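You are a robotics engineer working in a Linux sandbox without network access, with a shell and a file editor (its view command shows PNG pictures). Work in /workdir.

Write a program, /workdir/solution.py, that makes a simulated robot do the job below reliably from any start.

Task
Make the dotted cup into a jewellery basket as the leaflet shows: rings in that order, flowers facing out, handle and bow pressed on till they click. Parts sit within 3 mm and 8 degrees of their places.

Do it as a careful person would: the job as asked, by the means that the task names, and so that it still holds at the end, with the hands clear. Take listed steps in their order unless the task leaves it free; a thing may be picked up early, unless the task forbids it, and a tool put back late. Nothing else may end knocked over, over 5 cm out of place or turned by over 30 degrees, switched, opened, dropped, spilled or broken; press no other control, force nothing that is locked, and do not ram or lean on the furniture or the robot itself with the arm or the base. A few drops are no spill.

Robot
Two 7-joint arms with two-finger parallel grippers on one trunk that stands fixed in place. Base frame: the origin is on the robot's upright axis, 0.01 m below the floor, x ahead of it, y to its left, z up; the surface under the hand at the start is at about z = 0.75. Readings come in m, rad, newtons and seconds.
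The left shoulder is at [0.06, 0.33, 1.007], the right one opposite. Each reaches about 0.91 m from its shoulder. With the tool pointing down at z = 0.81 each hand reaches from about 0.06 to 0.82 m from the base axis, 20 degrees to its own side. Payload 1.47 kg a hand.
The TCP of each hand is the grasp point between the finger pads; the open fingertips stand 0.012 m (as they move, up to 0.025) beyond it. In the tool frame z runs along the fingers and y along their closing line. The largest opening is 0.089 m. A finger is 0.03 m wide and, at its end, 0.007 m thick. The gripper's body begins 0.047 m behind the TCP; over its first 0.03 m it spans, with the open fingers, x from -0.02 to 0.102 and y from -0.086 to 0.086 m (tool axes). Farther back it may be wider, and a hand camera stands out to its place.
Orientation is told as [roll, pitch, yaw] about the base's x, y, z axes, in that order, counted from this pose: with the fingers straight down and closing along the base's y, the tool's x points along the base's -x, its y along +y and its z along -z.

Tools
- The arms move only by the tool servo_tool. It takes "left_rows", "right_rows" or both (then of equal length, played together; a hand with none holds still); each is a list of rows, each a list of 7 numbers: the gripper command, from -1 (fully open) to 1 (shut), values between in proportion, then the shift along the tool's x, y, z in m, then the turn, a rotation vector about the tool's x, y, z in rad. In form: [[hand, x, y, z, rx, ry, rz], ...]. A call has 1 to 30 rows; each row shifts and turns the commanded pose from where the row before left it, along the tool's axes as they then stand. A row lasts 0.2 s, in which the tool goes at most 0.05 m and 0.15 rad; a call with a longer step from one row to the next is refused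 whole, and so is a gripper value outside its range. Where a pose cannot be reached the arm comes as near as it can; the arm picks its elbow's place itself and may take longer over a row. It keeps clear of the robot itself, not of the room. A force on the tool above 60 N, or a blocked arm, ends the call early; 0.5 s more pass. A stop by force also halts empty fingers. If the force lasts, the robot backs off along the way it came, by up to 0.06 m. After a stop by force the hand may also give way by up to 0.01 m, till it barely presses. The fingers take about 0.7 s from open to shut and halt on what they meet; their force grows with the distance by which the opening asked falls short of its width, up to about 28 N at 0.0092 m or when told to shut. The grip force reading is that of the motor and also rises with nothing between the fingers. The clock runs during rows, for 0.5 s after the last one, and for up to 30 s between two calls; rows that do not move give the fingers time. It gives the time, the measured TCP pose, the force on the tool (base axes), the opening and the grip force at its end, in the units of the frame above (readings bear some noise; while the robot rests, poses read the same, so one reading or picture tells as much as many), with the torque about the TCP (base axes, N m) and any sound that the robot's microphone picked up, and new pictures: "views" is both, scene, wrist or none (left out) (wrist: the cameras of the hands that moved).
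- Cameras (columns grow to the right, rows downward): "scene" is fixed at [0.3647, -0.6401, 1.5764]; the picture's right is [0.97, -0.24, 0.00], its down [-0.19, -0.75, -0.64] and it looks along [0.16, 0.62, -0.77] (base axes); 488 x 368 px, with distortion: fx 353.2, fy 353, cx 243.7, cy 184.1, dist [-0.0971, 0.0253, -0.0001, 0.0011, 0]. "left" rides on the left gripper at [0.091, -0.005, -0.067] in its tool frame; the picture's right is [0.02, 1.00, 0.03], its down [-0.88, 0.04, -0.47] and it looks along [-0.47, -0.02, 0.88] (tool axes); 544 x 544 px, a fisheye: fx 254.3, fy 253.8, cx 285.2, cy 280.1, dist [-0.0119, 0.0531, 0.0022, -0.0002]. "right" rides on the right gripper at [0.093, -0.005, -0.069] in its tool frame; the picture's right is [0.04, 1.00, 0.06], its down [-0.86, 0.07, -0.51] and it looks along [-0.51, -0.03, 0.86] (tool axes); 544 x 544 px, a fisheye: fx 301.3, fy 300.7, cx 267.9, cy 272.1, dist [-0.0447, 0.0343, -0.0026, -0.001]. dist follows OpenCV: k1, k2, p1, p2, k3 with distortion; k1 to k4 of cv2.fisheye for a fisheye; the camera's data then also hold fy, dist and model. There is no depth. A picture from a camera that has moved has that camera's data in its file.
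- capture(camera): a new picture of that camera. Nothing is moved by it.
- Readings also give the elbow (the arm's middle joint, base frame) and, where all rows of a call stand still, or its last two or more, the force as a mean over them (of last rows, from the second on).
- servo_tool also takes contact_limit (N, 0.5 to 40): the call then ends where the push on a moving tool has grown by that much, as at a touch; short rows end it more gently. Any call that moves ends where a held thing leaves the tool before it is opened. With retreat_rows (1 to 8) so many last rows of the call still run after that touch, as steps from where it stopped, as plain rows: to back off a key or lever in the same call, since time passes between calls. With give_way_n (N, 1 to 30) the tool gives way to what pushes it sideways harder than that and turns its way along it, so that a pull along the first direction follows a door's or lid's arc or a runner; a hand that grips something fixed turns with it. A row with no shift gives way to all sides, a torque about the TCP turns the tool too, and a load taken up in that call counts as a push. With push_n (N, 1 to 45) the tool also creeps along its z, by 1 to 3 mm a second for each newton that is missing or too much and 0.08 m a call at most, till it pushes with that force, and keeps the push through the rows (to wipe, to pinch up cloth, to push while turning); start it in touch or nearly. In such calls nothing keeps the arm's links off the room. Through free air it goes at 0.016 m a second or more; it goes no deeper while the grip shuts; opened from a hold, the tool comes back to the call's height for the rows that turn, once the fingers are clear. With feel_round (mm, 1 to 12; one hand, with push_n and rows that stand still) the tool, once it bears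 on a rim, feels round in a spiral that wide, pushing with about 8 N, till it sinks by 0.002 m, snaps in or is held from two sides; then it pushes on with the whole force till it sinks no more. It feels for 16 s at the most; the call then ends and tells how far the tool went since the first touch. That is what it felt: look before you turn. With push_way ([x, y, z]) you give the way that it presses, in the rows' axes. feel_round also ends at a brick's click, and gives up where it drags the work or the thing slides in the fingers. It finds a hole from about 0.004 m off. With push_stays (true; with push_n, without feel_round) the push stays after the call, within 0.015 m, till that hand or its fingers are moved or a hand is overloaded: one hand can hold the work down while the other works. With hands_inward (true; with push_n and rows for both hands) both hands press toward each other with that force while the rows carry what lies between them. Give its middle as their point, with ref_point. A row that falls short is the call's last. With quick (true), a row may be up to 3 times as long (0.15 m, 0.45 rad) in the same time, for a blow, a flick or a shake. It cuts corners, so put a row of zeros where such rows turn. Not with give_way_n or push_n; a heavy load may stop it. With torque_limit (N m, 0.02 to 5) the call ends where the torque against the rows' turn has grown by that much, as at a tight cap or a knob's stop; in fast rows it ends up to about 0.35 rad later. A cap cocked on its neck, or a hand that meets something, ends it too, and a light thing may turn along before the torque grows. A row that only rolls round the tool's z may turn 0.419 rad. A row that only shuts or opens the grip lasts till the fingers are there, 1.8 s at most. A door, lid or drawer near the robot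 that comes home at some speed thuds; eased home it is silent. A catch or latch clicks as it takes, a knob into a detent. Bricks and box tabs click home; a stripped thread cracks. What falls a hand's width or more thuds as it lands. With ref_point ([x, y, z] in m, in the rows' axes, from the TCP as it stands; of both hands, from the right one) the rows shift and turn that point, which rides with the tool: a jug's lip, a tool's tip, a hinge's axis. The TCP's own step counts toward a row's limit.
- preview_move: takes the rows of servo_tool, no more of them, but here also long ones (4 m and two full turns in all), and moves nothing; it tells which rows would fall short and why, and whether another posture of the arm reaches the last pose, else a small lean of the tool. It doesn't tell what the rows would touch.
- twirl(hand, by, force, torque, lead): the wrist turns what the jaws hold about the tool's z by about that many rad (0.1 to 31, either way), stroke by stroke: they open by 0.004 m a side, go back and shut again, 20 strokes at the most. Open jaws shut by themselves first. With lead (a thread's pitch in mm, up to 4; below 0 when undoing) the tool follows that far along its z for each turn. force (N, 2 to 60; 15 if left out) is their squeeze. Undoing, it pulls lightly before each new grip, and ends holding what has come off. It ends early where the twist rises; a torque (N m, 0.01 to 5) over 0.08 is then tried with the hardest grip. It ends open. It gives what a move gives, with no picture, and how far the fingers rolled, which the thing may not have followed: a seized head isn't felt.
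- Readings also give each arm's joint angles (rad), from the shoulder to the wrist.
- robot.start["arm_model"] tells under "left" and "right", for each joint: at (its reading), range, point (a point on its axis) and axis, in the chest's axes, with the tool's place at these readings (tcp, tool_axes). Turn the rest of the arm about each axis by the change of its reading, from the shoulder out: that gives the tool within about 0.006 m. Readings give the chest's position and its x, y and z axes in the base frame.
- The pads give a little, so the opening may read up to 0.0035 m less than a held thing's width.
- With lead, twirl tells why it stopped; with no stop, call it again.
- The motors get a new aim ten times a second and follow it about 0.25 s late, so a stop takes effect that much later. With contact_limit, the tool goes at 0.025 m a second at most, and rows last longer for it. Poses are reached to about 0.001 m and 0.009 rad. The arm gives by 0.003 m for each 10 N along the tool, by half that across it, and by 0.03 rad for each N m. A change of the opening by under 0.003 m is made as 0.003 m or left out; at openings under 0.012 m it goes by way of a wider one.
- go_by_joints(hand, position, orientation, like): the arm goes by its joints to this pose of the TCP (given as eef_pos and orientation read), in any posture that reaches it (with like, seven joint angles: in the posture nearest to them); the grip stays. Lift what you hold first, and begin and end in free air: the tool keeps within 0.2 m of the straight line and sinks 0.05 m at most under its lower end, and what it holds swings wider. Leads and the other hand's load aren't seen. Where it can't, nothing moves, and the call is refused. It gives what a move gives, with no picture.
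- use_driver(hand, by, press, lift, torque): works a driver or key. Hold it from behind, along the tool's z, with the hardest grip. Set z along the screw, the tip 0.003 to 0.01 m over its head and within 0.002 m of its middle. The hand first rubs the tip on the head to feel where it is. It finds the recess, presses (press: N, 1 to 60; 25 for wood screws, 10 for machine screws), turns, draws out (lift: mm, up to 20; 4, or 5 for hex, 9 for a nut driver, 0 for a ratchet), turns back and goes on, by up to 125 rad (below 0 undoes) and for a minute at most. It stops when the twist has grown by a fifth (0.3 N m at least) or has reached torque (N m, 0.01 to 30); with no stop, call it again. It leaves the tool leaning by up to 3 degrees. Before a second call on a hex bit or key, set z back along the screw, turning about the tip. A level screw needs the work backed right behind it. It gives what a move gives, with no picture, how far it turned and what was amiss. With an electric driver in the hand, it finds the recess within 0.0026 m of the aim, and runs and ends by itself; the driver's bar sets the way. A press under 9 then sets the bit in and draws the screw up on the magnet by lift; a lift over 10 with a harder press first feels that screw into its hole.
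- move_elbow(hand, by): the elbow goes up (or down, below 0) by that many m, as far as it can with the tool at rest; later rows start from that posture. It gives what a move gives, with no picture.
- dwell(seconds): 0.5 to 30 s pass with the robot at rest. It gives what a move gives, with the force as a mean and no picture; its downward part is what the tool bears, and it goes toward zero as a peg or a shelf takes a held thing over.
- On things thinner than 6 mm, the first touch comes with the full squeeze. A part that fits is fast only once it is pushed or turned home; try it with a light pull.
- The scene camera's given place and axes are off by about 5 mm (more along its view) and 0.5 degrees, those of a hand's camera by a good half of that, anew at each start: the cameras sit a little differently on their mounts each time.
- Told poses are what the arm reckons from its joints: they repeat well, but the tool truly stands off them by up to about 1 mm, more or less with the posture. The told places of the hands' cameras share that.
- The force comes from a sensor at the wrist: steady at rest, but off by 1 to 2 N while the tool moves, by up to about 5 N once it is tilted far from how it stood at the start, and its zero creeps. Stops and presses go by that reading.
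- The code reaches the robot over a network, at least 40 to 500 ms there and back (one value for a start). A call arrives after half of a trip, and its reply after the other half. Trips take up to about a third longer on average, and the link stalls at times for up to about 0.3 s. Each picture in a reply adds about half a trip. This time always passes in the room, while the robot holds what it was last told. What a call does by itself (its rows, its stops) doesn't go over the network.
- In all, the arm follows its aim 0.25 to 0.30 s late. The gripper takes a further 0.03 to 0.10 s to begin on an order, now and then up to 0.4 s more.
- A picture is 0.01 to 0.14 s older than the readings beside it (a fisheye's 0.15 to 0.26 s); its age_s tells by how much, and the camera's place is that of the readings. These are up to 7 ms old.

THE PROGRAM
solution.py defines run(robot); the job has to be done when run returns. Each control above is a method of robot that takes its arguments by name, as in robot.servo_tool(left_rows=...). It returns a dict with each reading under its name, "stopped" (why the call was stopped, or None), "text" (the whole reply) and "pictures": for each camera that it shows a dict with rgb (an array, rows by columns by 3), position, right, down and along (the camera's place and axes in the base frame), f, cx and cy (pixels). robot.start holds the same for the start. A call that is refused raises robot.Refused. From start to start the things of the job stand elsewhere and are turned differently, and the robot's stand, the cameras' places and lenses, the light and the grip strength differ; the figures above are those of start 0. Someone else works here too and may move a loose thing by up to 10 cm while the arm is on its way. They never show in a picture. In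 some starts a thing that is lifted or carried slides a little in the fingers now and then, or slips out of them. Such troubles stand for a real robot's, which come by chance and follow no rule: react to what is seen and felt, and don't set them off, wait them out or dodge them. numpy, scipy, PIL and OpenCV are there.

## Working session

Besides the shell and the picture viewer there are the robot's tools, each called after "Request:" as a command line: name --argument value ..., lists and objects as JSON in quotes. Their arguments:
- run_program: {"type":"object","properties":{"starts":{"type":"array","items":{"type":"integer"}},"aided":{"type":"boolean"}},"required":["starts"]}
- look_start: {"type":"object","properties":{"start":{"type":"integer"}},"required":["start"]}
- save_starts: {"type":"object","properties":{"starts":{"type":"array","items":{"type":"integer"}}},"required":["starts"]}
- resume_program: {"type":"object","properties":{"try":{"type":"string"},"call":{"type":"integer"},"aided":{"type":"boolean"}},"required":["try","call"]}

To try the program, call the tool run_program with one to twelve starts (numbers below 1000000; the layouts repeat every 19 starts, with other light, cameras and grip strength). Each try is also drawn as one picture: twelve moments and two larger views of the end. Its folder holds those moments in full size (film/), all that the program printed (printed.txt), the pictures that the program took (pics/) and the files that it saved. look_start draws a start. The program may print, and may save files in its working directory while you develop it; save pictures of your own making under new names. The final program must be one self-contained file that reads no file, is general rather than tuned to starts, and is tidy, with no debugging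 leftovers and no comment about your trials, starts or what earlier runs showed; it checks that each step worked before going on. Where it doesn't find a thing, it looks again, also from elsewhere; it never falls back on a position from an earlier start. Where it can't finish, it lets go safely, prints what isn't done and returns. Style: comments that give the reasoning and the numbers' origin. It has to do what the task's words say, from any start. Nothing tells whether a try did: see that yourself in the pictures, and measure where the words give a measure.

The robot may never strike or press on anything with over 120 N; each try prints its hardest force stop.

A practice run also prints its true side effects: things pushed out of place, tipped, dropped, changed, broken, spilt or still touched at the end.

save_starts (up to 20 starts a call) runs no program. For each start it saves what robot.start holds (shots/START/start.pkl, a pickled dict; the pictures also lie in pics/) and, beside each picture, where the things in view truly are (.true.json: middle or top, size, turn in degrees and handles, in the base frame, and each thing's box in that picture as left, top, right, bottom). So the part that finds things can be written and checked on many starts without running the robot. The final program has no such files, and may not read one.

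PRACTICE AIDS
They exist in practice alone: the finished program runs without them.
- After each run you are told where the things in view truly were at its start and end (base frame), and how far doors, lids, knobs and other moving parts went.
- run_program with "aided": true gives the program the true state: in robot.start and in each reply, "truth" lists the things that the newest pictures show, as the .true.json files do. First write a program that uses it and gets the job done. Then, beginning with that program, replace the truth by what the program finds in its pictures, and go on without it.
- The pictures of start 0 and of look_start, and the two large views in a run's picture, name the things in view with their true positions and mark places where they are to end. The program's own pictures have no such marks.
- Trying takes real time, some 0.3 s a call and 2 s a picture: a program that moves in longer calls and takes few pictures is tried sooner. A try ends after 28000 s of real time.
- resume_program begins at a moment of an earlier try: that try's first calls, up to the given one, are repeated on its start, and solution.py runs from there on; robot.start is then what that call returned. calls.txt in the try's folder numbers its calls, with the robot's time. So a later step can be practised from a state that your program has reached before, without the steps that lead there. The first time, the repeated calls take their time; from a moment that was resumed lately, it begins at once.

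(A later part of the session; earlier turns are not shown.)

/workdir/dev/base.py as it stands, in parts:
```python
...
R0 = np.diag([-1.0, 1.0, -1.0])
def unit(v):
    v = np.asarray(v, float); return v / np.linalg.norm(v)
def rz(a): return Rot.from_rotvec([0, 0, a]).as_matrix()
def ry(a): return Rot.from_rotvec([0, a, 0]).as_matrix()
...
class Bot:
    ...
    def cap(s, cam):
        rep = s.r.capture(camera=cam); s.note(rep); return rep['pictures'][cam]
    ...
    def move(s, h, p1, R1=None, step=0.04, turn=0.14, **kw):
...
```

View /workdir/tmp/l004.png

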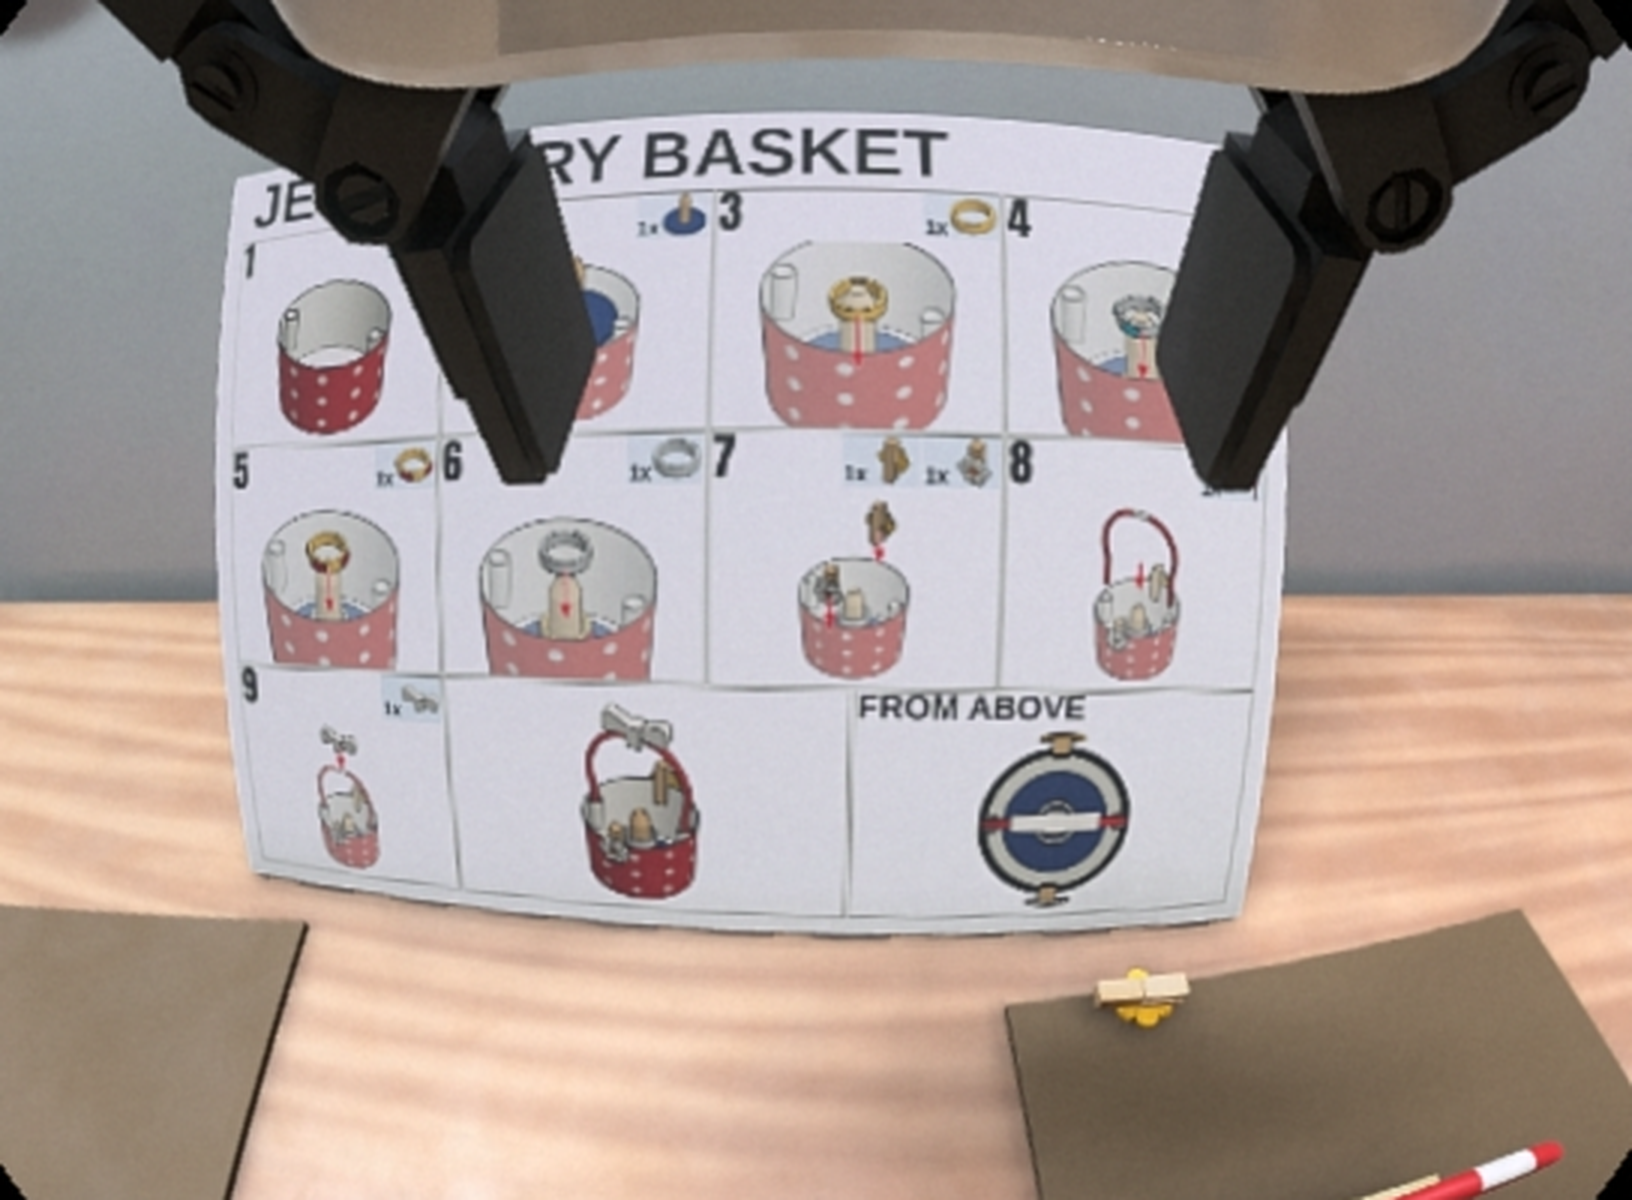

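View /workdir/tmp/l016.png

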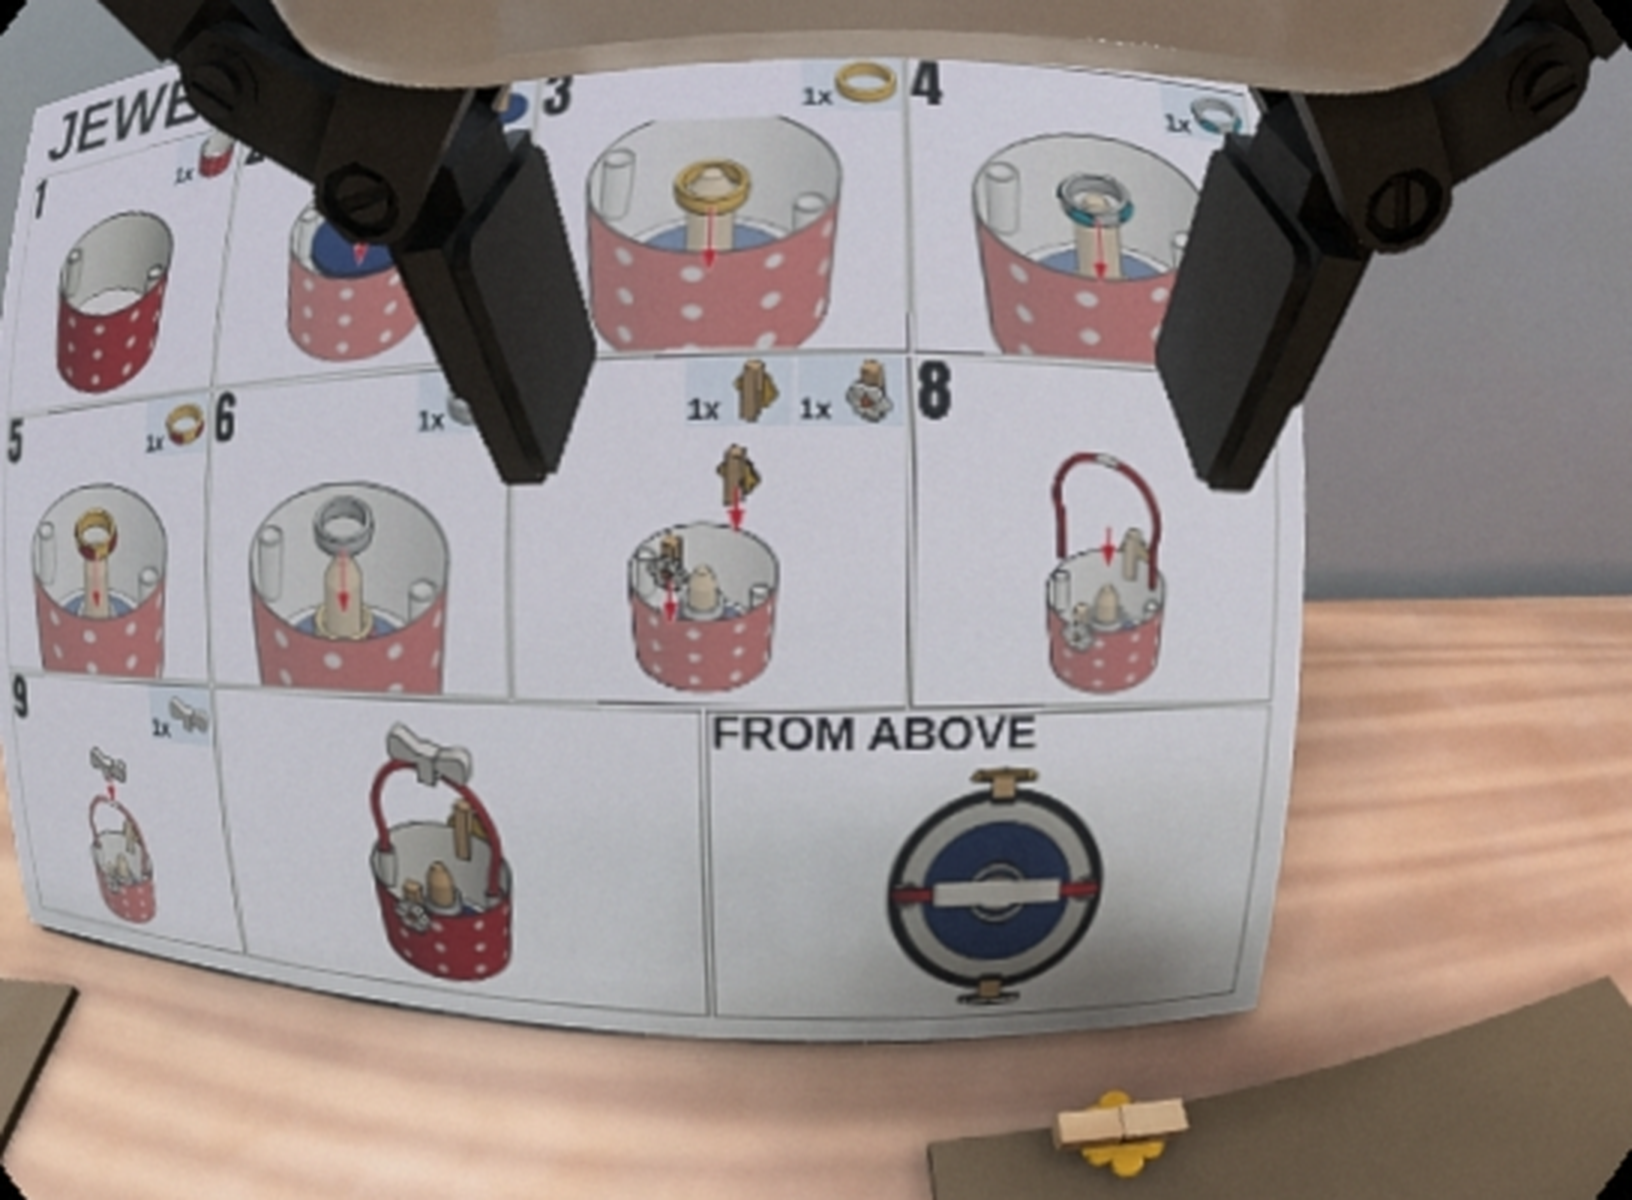

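```bash
cd /workdir && cat >> dev/base.py <<'E'

class Kin:
    def __init__(s, start, h):
        m = start['arm_model'][h]
        C = np.array(start['chest axes']).T; c = np.array(start['chest position'])
        s.at = np.array(m['at']); s.lo, s.hi = np.array(m['range']).T
        s.pt = np.array(m['point']) @ C.T + c
        s.ax = np.array([unit(a) for a in m['axis']]) @ C.T
        s.tcp = C @ np.array(m['tcp']) + c
        U, _, Vt = np.linalg.svd(C @ np.array(m['tool_axes']).T); s.R = U @ Vt
    def fk(s, q):
        R = np.eye(3); t = np.zeros(3); pts = []; axs = []
        Rs = Rot.from_rotvec(s.ax * (np.asarray(q) - s.at)[:, None]).as_matrix()
        for i in range(7):
            pts.append(R @ s.pt[i] + t); axs.append(R @ s.ax[i])
            t = t + R @ (s.pt[i] - Rs[i] @ s.pt[i]); R = R @ Rs[i]
        return R @ s.tcp + t, R @ s.R, np.array(pts), np.array(axs)
    def ik(s, p, R, q0, it=100, j3=None):
        q = np.array(q0, float)
        for _ in range(it):
            pp, RR, pts, axs = s.fk(q)
            e = np.r_[p - pp, Rot.from_matrix(R @ RR.T).as_rotvec() * 0.3]
            J = np.vstack([np.cross(axs, pp - pts).T, axs.T * 0.3])
            if j3 is not None: J[:, 2] = 0; q[2] = j3
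            if np.linalg.norm(e) < 1e-5: break
            dq = J.T @ np.linalg.solve(J @ J.T + 1e-4 * np.eye(6), e)
            q = np.clip(q + dq * min(1, 0.3 / max(np.abs(dq).max(), 1e-9)), s.lo, s.hi)
        return q, np.linalg.norm(e)
E
cat > tmp/k.py <<'E'
exec(open('dev/base.py').read())
st=pickle.load(open('shots/17/start.pkl','rb'))
np.set_printoptions(precision=3,suppress=True)
for h in ('left','right'):
    k=Kin(st,h)
    p,R,pts,axs=k.fk(np.zeros(7)); print(p,R,pts,axs,sep='\n')
    for yaw in (0,1.57,3.14,-1.57):
        print(yaw,k.ik(np.array([0.5,0,0.8]),rz(yaw)@R0,[0,0.5,0,1.5,0,1,-2.5 ],j3=0))
    print(st[h+'_joint angles'])
E
python3 tmp/k.py
```

```text
[-0.041  0.33   1.889]
[[-1. -0. -0.]
 [ 0. -1.  0.]
 [-0.  0.  1.]]
[[ 0.06   0.33   1.007]
 [ 0.06   0.33   1.007]
 [ 0.06   0.33   1.3  ]
 [ 0.113  0.33   1.3  ]
 [ 0.035  0.33   1.642]
 [ 0.035  0.33   1.642]
 [-0.041  0.33   1.739]]
[[ 0.  0. -1.]
 [ 0.  1.  0.]
 [-0.  0. -1.]
 [ 0.  1. -0.]
 [ 0. -0. -1.]
 [ 0.  1. -0.]
 [ 0. -0. -1.]]
0 (array([ 0.643,  0.482,  0.   ,  1.902,  0.   ,  0.758, -2.498]), np.float64(2.1239740833995023e-06))
1.57 (array([ 0.643,  0.482,  0.   ,  1.902,  0.   ,  0.758, -0.928]), np.float64(1.8205872556098074e-06))
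3.14 (array([0.643, 0.482, 0.   , 1.902, 0.   , 0.758, 0.642]), np.float64(1.4986630335394374e-06))
-1.57 (array([ 0.644,  0.481,  0.   ,  1.903, -0.002,  0.757, -3.054]), np.float64(0.30341603229283254))
[1.278, -0.384, -0.766, 2.173, -0.279, 1.265, -2.508]
[-0.041 -0.33   1.889]
[[-1. -0. -0.]
 [ 0. -1. -0.]
 [-0. -0.  1.]]
[[ 0.06  -0.33   1.007]
 [ 0.06  -0.33   1.007]
 [ 0.06  -0.33   1.3  ]
 [ 0.112 -0.33   1.3  ]
 [ 0.035 -0.33   1.643]
 [ 0.035 -0.33   1.643]
 [-0.041 -0.33   1.739]]
[[ 0.  0.  1.]
 [ 0.  1.  0.]
 [ 0. -0.  1.]
 [ 0.  1.  0.]
 [-0. -0.  1.]
 [ 0.  1.  0.]
 [-0. -0.  1.]]
0 (array([ 0.644,  0.482,  0.   ,  1.901,  0.   ,  0.758, -2.498]), np.float64(2.136006896349051e-06))
1.57 (array([ 0.644,  0.482,  0.   ,  1.902, -0.002,  0.757, -3.054]), np.float64(0.30363474757288245))
3.14 (array([0.644, 0.482, 0.   , 1.901, 0.   , 0.758, 0.645]), np.float64(1.5396137185032011e-06))
-1.57 (array([ 0.644,  0.482,  0.   ,  1.901,  0.   ,  0.758, -0.928]), np.float64(1.8046743957461274e-06))
[1.607, -0.651, -0.902, 2.021, -0.496, 1.564, -2.316]
```

Request:
look_start --start 17

```text
time: 0.0
left_eef_pos: [0.428, 0.1772, 1.0137]
left_orientation: [0.002, 0.0, -0.002]
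left_force: [0.0, 0.0, 0.0]
left_moment: [0.0, 0.0, 0.0]
left_gripper_width: 0.0888
left_finger_force: 0.0
left_joint angles: [1.278, -0.384, -0.766, 2.173, -0.279, 1.265, -2.508]
left_elbow: [0.073, 0.412, 1.293]
right_eef_pos: [0.4186, -0.1979, 1.0785]
right_orientation: [0.0, 0.0, -0.002]
right_force: [0.0, 0.0, 0.0]
right_moment: [0.0, 0.0, 0.0]
right_gripper_width: 0.0888
right_finger_force: 0.1
right_joint angles: [1.607, -0.651, -0.902, 2.021, -0.496, 1.564, -2.316]
right_elbow: [0.107, -0.4799, 1.26]
chest position: [-0.0, 0.0001, 1.0069]
chest axes: [[1.0, -0.0004, 0.0], [0.0004, 1.0, 0.0], [0.0, 0.0, 1.0]]
pictures: runs/003_start17/pics/000_scene.png, runs/003_start17/pics/000_right.png, runs/003_start17/pics/000_left.png
```

View /workdir/runs/003_start17/pics/000_left.png

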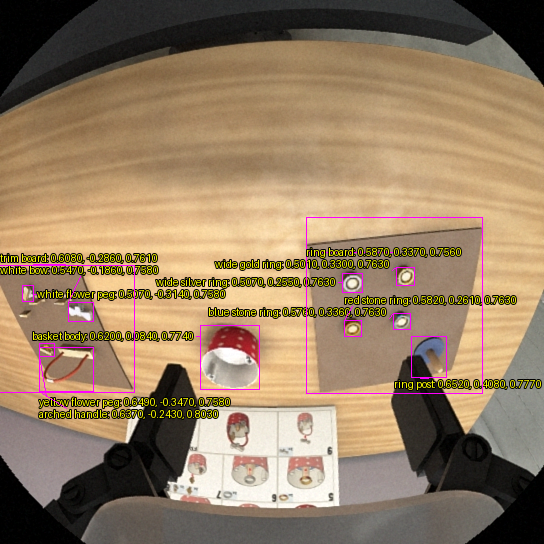

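```bash
cd /workdir && cat >> dev/base.py <<'E'

def euler(R): return [float(a) for a in Rot.from_matrix(R @ R0.T).as_euler('xyz')]
def best_ik(k, h, p, R):
    sh = k.pt[0]; w = p - R[:, 2] * 0.247
    az = np.arctan2(w[1] - sh[1], w[0] - sh[0]) * (1 if h == 'right' else -1)
    out = []
    for j3 in (0, 0.4, -0.4, 0.8, -0.8):
        for j7 in (-2, 0, 2):
            for j5, j6 in ((0, 1), (1.3, 1), (-1.3, 1), (0, -0.6)):
                q, e = k.ik(p, R, [az - j3 * 0.7, 0.5, j3, 1.6, j5, j6, j7], it=40, j3=j3)
                if e < 1e-4: out.append((abs(j3) + 0.3 * abs(q[4]), q))
        if out: break
    return min(out, key=lambda a: a[0])[1] if out else None
def joints(b, h, p, R):
    k = Kin(b.r.start, h) if 'arm_model' in b.r.start else None
    q = best_ik(k, h, np.asarray(p), R)
    if q is None: print('no ik', p, euler(R)); return False
    try:
        b.last = b.r.go_by_joints(hand=h, position=[float(a) for a in p], orientation=euler(R), like=[float(a) for a in q])
    except b.r.Refused as e:
        print('refused', e); return False
    print('joints want', np.round(q, 2), 'got', b.last[h + '_joint angles'], b.last['time'], b.last['stopped'])
    return True
E
cat > dev/e2.py <<'E'
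def run(robot):
    b = Bot(robot)
    T = dict(b.truth)
    b.move('left', [0.35, 0.45, 1.05])
    def look(h, name, yaws, tilt, dz=0.012, fwd=0.0):
        t = T[name]; c = np.array(t['centre']); c[2] = t['foot_top_z'][1]
        for y in yaws:
            R = rz(np.radians(y)) @ ry(-np.radians(tilt)) @ R0
            p = c + np.array([0, 0, 0.02 + dz]) + rz(np.radians(y)) @ np.array([0.035 + fwd, 0, 0])
            hi = p.copy(); hi[2] = 0.95
            if not joints(b, h, hi, R): continue
            b.move(h, p, R)
            print(name, y, b.last[h + '_joint angles'])
            b.cap(h)
            b.move(h, hi, R)
    look('right', 'white flower peg', [-46, 44, 134, -136], 15, 0.025)
    look('right', 'white bow', [-14, 76, 166, -104], 15, 0.025)
    print(b.last['text'])
    b.move('right', [0.35, -0.4, 1.0])
    look('left', 'basket body', [28, 118], 5, 0.01)
    look('left', 'red stone ring', [0, 120], 15)
    look('left', 'blue stone ring', [0, -120], 15)
    look('left', 'ring post', [30], 25, 0.02)
E
cat dev/base.py dev/e2.py > solution.py
```

```text
(no output)
```

Request:
run_program --starts '[17]' --aided true

```text
start 17: the program ran to its end; ended at 107 s after 62 calls; force stops 0; side effects: none; picture: runs/004_start17/film.png
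truly, at the start (base frame, m): basket body middle [0.62, 0.084, 0.774], turned -62.0 degrees; ring post middle [0.652, 0.408, 0.777], turned -33.0 degrees; wide gold ring middle [0.501, 0.33, 0.763], turned -74.0 degrees; blue stone ring middle [0.576, 0.336, 0.763], turned 114.0 degrees; red stone ring middle [0.582, 0.261, 0.763], turned -44.0 degrees; wide silver ring middle [0.507, 0.255, 0.763], turned -24.0 degrees; white flower peg middle [0.507, -0.314, 0.758], turned -136.0 degrees; yellow flower peg middle [0.649, -0.347, 0.758], turned -18.0 degrees; arched handle middle [0.637, -0.243, 0.803], turned -90.0 degrees; white bow middle [0.547, -0.186, 0.758], turned 76.0 degrees; ring board middle [0.587, 0.337, 0.756], turned -85.0 degrees; trim board middle [0.608, -0.286, 0.761], turned -90.0 degrees
truly, at the end (base frame, m): basket body middle [0.665, 0.107, 0.774], turned -63.0 degrees; ring post middle [0.652, 0.408, 0.777], turned -33.0 degrees; blue stone ring middle [0.576, 0.336, 0.763], turned 114.0 degrees; white flower peg middle [0.507, -0.314, 0.758], turned -136.0 degrees; yellow flower peg middle [0.649, -0.347, 0.758], turned -18.0 degrees; arched handle middle [0.637, -0.243, 0.803], turned -90.0 degrees; white bow middle [0.547, -0.186, 0.758], turned 76.0 degrees; ring board middle [0.587, 0.337, 0.756], turned -85.0 degrees; trim board middle [0.608, -0.286, 0.761], turned -90.0 degrees; white t-shirt middle [0.485, -0.721, 0.774], its own corners (two of the hem, then the upper outer ends) [[0.548, -0.741, 0.748], [0.521, -0.653, 0.748], [0.492, -0.625, 0.747], [0.527, -0.804, 0.747]], the middle of its top edge [0.386, -0.698, 0.748], 20% lying open; jewellery basket leaflet middle [0.872, 0.039, 0.879], turned -91.0 degrees
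569, 1.778]
joints want [0.26 0.22 0.   1.79 0.13 1.36 0.47] got [0.253, 0.223, 0.01, 1.785, 0.131, 1.365, 0.466] 48.2 None
white bow 166 [0.255, 0.412, 0.017, 1.955, 0.141, 1.012, 0.426]
joints want [ 0.33  0.19  0.    1.84 -0.23  1.26 -0.91] got [0.291, 0.188, 0.035, 1.847, -0.236, 1.255, -0.908] 53.7 None
white bow -104 [0.283, 0.389, 0.026, 2.005, -0.293, 0.911, -0.822]
time: 56.9
left_eef_pos: [0.3506, 0.4499, 1.0505]
left_orientation: [0.002, 0.0, -0.002]
left_force: [-0.2, -0.4, -0.3]
left_moment: [0.06, -0.02, 0.0]
left_gripper_width: 0.0888
left_finger_force: 0.0
left_joint angles: [0.846, -0.963, -0.777, 2.265, -0.618, 1.656, -2.868]
left_elbow: [-0.0581, 0.518, 1.205]
right_eef_pos: [0.5381, -0.2187, 0.9505]
right_orientation: [0.005, -0.263, -1.818]
right_force: [-0.5, 0.2, -0.6]
right_moment: [-0.06, -0.05, 0.01]
right_gripper_width: 0.0888
right_finger_force: 0.0
right_joint angles: [0.281, 0.19, 0.051, 1.845, -0.244, 1.258, -0.899]
right_elbow: [0.162, -0.2981, 1.2851]
right joints allow a turn about the tool's z of: [4.014, -2.094]
chest position: [-0.0, 0.0001, 1.0069]
chest axes: [[1.0, 0.0, 0.0], [0.0, 1.0, 0.0], [0.0, 0.0, 1.0]]
joints want [ 0.39  0.54  0.    1.37 -0.07  1.18 -2.23] got [0.4, 0.538, -0.009, 1.368, -0.065, 1.18, -2.239] 62.5 None
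basket body 28 [0.391, 0.656, 0.0, 1.527, -0.094, 0.904, -2.206]
joints want [ 0.4   0.46  0.    1.46 -0.06  1.29 -0.67] got [0.398, 0.459, 0.0, 1.463, -0.058, 1.286, -0.667] 67.8 None
basket body 118 [0.391, 0.578, 0.005, 1.628, -0.068, 1.004, -0.642]
joints want [ 0.13  0.15  0.    2.   -0.05  0.74 -2.97] got [0.066, 0.147, 0.07, 1.997, -0.063, 0.74, -2.971] 74.0 None
red stone ring 0 [0.131, 0.412, -0.003, 2.121, -0.103, 0.354, -2.918]
joints want [ 0.17  0.26  0.    1.74 -0.21  1.31 -0.81] got [0.208, 0.264, -0.047, 1.744, -0.197, 1.309, -0.817] 80.4 None
red stone ring 120 [0.195, 0.464, -0.045, 1.915, -0.227, 0.944, -0.744]
joints want [-0.23  0.63  0.4   1.23  2.86 -1.07  0.17] got [-0.265, 0.637, 0.459, 1.229, 2.817, -1.079, 0.199] 89.4 None
blue stone ring 0 [-0.284, 0.773, 0.473, 1.471, 2.644, -0.742, 0.356]
joints want [-0.05  0.22  0.    1.81  0.23  1.27  0.91] got [-0.044, 0.216, -0.009, 1.813, 0.234, 1.264, 0.908] 96.7 None
blue stone ring -120 [-0.035, 0.429, 0.003, 1.97, 0.278, 0.902, 0.822]
joints want [-0.12  0.3   0.    1.86 -0.3   0.6  -2.52] got [-0.133, 0.298, 0.017, 1.857, -0.312, 0.606, -2.51] 104.5 None
ring post 30 [-0.103, 0.468, -0.037, 1.936, -0.424, 0.363, -2.379]
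```

```bash
cd /workdir; cat runs/004_start17/printed.txt; ls runs/004_start17/pics
```

```text
joints want [ 0.05 -0.09  0.    2.25 -0.27  0.83 -2.12] got [0.073, -0.087, -0.019, 2.246, -0.269, 0.829, -2.119] 5.7 None
white flower peg -46 [0.068, 0.187, -0.051, 2.377, -0.454, 0.436, -1.922]
joints want [ 0.02 -0.09  0.    2.26  0.25  0.8   2.24] got [-0.12, -0.094, 0.138, 2.258, 0.269, 0.801, 2.224] 14.5 None
white flower peg 44 [-0.101, 0.187, 0.157, 2.393, 0.38, 0.393, 2.084]
joints want [-0.    0.01  0.    2.06  0.2   1.26  0.72] got [-0.072, 0.01, 0.073, 2.061, 0.195, 1.264, 0.723] 20.3 None
white flower peg 134 [0.01, 0.23, 0.005, 2.229, 0.244, 0.88, 0.649]
short right [ 0.483 -0.289  0.95 ] [0.002  0.0055]
joints want [ 0.07  0.02  0.    2.05 -0.17  1.28 -0.63] got [0.037, 0.014, 0.031, 2.053, -0.173, 1.281, -0.632] 25.8 None
white flower peg -136 [0.033, 0.236, 0.021, 2.22, -0.222, 0.899, -0.555]
joints want [ 0.3   0.09  0.    2.05 -0.19  0.78 -2.48] got [0.291, 0.096, 0.007, 2.046, -0.19, 0.789, -2.478] 32.0 None
white bow -14 [0.295, 0.346, -0.024, 2.175, -0.319, 0.408, -2.347]
joints want [0.26 0.12 0.   2.   0.29 0.92 1.92] got [0.377, 0.117, -0.119, 1.995, 0.305, 0.925, 1.904] 41.0 None
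white bow 76 [0.246, 0.349, 0.045, 2.126, 0.396, 0.569, 1.778]
joints want [0.26 0.22 0.   1.79 0.13 1.36 0.47] got [0.253, 0.223, 0.01, 1.785, 0.131, 1.365, 0.466] 48.2 None
white bow 166 [0.255, 0.412, 0.017, 1.955, 0.141, 1.012, 0.426]
joints want [ 0.33  0.19  0.    1.84 -0.23  1.26 -0.91] got [0.291, 0.188, 0.035, 1.847, -0.236, 1.255, -0.908] 53.7 None
white bow -104 [0.283, 0.389, 0.026, 2.005, -0.293, 0.911, -0.822]
time: 56.9
left_eef_pos: [0.3506, 0.4499, 1.0505]
left_orientation: [0.002, 0.0, -0.002]
left_force: [-0.2, -0.4, -0.3]
left_moment: [0.06, -0.02, 0.0]
left_gripper_width: 0.0888
left_finger_force: 0.0
left_joint angles: [0.846, -0.963, -0.777, 2.265, -0.618, 1.656, -2.868]
left_elbow: [-0.0581, 0.518, 1.205]
right_eef_pos: [0.5381, -0.2187, 0.9505]
right_orientation: [0.005, -0.263, -1.818]
right_force: [-0.5, 0.2, -0.6]
right_moment: [-0.06, -0.05, 0.01]
right_gripper_width: 0.0888
right_finger_force: 0.0
right_joint angles: [0.281, 0.19, 0.051, 1.845, -0.244, 1.258, -0.899]
right_elbow: [0.162, -0.2981, 1.2851]
right joints allow a turn about the tool's z of: [4.014, -2.094]
chest position: [-0.0, 0.0001, 1.0069]
chest axes: [[1.0, 0.0, 0.0], [0.0, 1.0, 0.0], [0.0, 0.0, 1.0]]
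joints want [ 0.39  0.54  0.    1.37 -0.07  1.18 -2.23] got [0.4, 0.538, -0.009, 1.368, -0.065, 1.18, -2.239] 62.5 None
basket body 28 [0.391, 0.656, 0.0, 1.527, -0.094, 0.904, -2.206]
joints want [ 0.4   0.46  0.    1.46 -0.06  1.29 -0.67] got [0.398, 0.459, 0.0, 1.463, -0.058, 1.286, -0.667] 67.8 None
basket body 118 [0.391, 0.578, 0.005, 1.628, -0.068, 1.004, -0.642]
joints want [ 0.13  0.15  0.    2.   -0.05  0.74 -2.97] got [0.066, 0.147, 0.07, 1.997, -0.063, 0.74, -2.971] 74.0 None
red stone ring 0 [0.131, 0.412, -0.003, 2.121, -0.103, 0.354, -2.918]
joints want [ 0.17  0.26  0.    1.74 -0.21  1.31 -0.81] got [0.208, 0.264, -0.047, 1.744, -0.197, 1.309, -0.817] 80.4 None
red stone ring 120 [0.195, 0.464, -0.045, 1.915, -0.227, 0.944, -0.744]
joints want [-0.23  0.63  0.4   1.23  2.86 -1.07  0.17] got [-0.265, 0.637, 0.459, 1.229, 2.817, -1.079, 0.199] 89.4 None
blue stone ring 0 [-0.284, 0.773, 0.473, 1.471, 2.644, -0.742, 0.356]
joints want [-0.05  0.22  0.    1.81  0.23  1.27  0.91] got [-0.044, 0.216, -0.009, 1.813, 0.234, 1.264, 0.908] 96.7 None
blue stone ring -120 [-0.035, 0.429, 0.003, 1.97, 0.278, 0.902, 0.822]
joints want [-0.12  0.3   0.    1.86 -0.3   0.6  -2.52] got [-0.133, 0.298, 0.017, 1.857, -0.312, 0.606, -2.51] 104.5 None
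ring post 30 [-0.103, 0.468, -0.037, 1.936, -0.424, 0.363, -2.379]
000_left.json
000_left.png
000_right.json
000_right.png
000_scene.json
000_scene.png
005_right.json
005_right.png
010_right.json
010_right.png
015_right.json
015_right.png
020_right.json
020_right.png
025_right.json
025_right.png
030_right.json
030_right.png
035_right.json
035_right.png
040_right.json
040_right.png
046_left.json
046_left.png
051_left.json
051_left.png
056_left.json
056_left.png
062_left.json
062_left.png
067_left.json
067_left.png
072_left.json
072_left.png
077_left.json
077_left.png
```

```bash
cd /workdir && cat > dev/mont.py <<'E'
import sys
from PIL import Image, ImageDraw
def mont(files,out,box=None,scale=2,cols=4):
    ims=[]
    for f in files:
        im=Image.open(f).convert('RGB')
        if box: im=im.crop(box)
        im=im.resize((int(im.width*scale),int(im.height*scale)),Image.BICUBIC)
        ImageDraw.Draw(im).text((3,3),'/'.join(f.split('/')[-3:]),fill=(0,255,0))
        ims.append(im)
    w=max(i.width for i in ims);h=max(i.height for i in ims)
    W=Image.new('RGB',(w*min(cols,len(ims)),h*((len(ims)+cols-1)//cols)))
    for i,im in enumerate(ims): W.paste(im,((i%cols)*w,(i//cols)*h))
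    W.save(out)
if __name__=='__main__':
    out,box,scale,cols=sys.argv[1:5]
    mont(sys.argv[5:],out,None if box=='-' else tuple(map(int,box.split(','))),float(scale),int(cols))
E
P=runs/004_start17/pics; python3 dev/mont.py tmp/a.png 195,200,355,360 2.8 4 $P/0{05,10,15,20,25,30,35,40}_right.png; python3 dev/mont.py tmp/b.png 120,120,420,440 1.5 4 $P/0{46,51,56,62,67,72,77}_left.png
```

```text
(no output)
```

View /workdir/tmp/a.png

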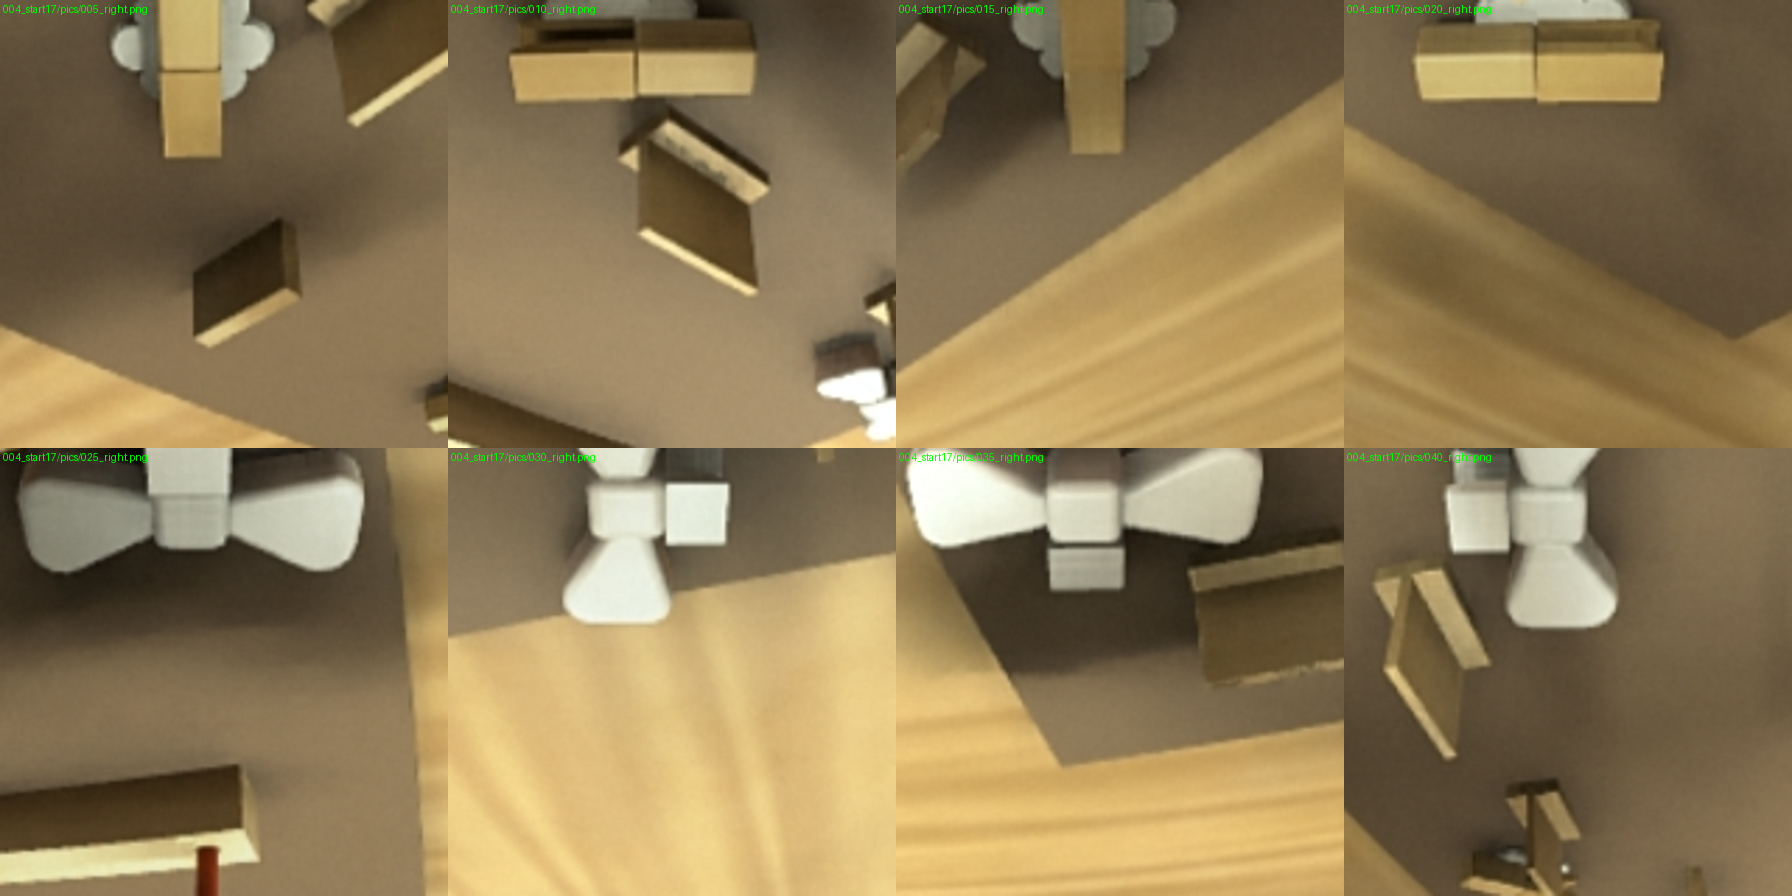

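View /workdir/tmp/b.png

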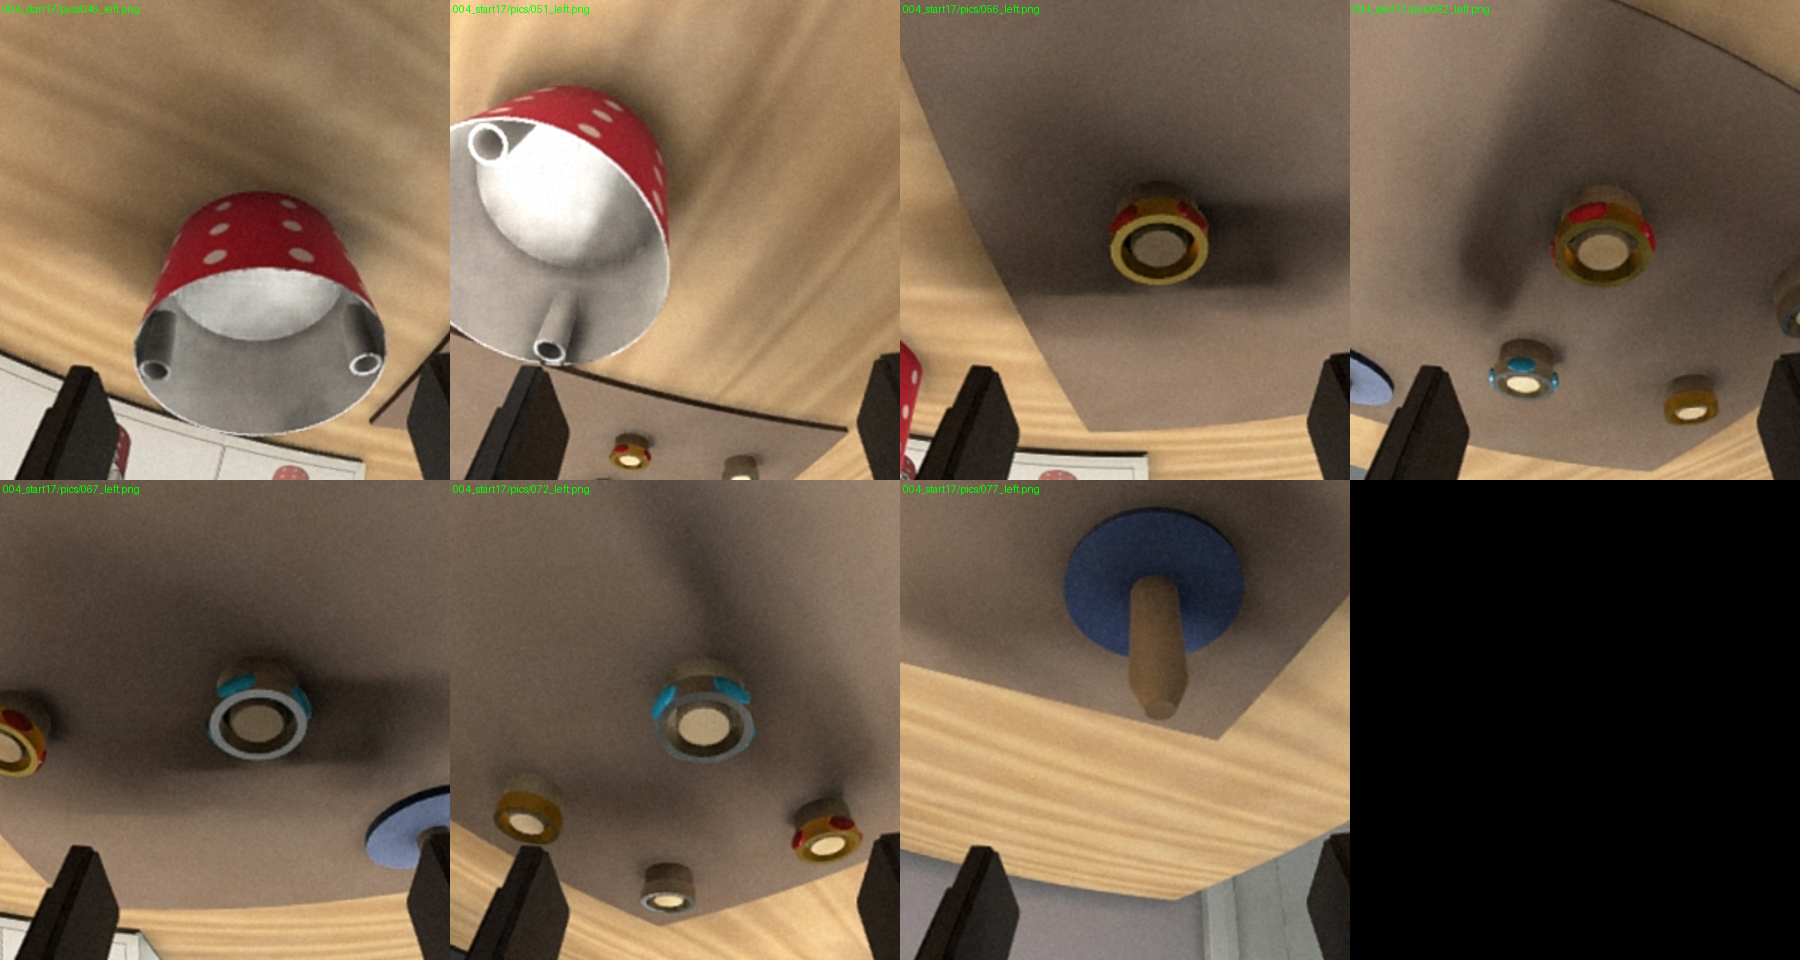

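```bash
cd /workdir && cat > dev/cam.py <<'E'
import numpy as np, cv2, json
from PIL import Image, ImageDraw
def unit(v):
    v=np.asarray(v,float); return v/np.linalg.norm(v)
def load(f):
    f=f.replace('.png','').replace('.json','')
    d=json.load(open(f+'.json')); d['rgb']=np.array(Image.open(f+'.png').convert('RGB'))
    for k in('position','right','down','along','dist'): d[k]=np.array(d[k],float)
    return d
def proj(c,P):
    P=np.asarray(P,float); q=(P-c['position'])@np.array([c['right'],c['down'],c['along']]).T
    x,y,z=q[...,0],q[...,1],q[...,2]; k=c['dist']
    if c['model']=='fisheye':
        r=np.hypot(x,y)+1e-12; t=np.arctan2(r,z); t2=t*t
        s=t*(1+t2*(k[0]+t2*(k[1]+t2*(k[2]+t2*k[3]))))/r
        u,v=x*s,y*s
    else:
        x=x/z;y=y/z;r2=x*x+y*y;s=1+r2*(k[0]+r2*(k[1]+r2*k[4]))
        u=x*s+2*k[2]*x*y+k[3]*(r2+2*x*x); v=y*s+k[2]*(r2+2*y*y)+2*k[3]*x*y
    return np.stack([c['f']*u+c['cx'],c['fy']*v+c['cy']],-1)
def ray(c,uv):
    uv=np.asarray(uv,float); u=(uv[...,0]-c['cx'])/c['f']; v=(uv[...,1]-c['cy'])/c['fy']; k=c['dist']
    d=np.hypot(u,v)+1e-12; t=d.copy()
    for _ in range(12):
        t2=t*t; t=t-(t*(1+t2*(k[0]+t2*(k[1]+t2*(k[2]+t2*k[3]))))-d)/(1+t2*(3*k[0]+t2*(5*k[1]+t2*(7*k[2]+t2*9*k[3]))))
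    q=np.stack([np.sin(t)*u/d,np.sin(t)*v/d,np.cos(t)],-1)
    return q@np.array([c['right'],c['down'],c['along']])
def plane(c,o,ex,ey,half=0.03,px=600,grid=0.005,label='',gain=1):
    s=(np.arange(px)+.5)/px*2*half-half
    P=np.asarray(o)+s[None,:,None]*np.asarray(ex)-s[:,None,None]*np.asarray(ey)
    uv=proj(c,P).astype(np.float32)
    im=cv2.remap(c['rgb'],uv[...,0],uv[...,1],cv2.INTER_CUBIC)
    if gain!=1: im=np.clip(im*float(gain),0,255).astype(np.uint8)
    im=Image.fromarray(im); d=ImageDraw.Draw(im,'RGBA')
    if grid:
        n=int(half/grid)
        for i in range(-n,n+1):
            a=(i*grid+half)/2/half*px
            col=(0,255,255,140 if i==0 else 55)
            d.line([(a,0),(a,px)],fill=col); d.line([(0,a),(px,a)],fill=col)
            d.text((a+1,px-11),f'{i*grid*1000:.0f}',fill=(0,255,0,255)); d.text((1,a-10),f'{-i*grid*1000:.0f}',fill=(0,255,0,255))
    d.text((30,2),label,fill=(0,255,0,255))
    return im
def tile(ims,out,cols=3):
    ims=[Image.fromarray(i) if isinstance(i,np.ndarray) else i for i in ims]
    w=max(i.width for i in ims);h=max(i.height for i in ims)
    W=Image.new('RGB',(w*min(cols,len(ims)),h*((len(ims)+cols-1)//cols)))
    for i,im in enumerate(ims): W.paste(im,((i%cols)*w,(i//cols)*h))
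    W.save(out)
E
P=runs/004_start17/pics; python3 dev/mont.py tmp/a.png 185,125,345,285 2.8 4 $P/0{05,10,15,20,25,30,35,40}_right.png
```

```text
(no output)
```

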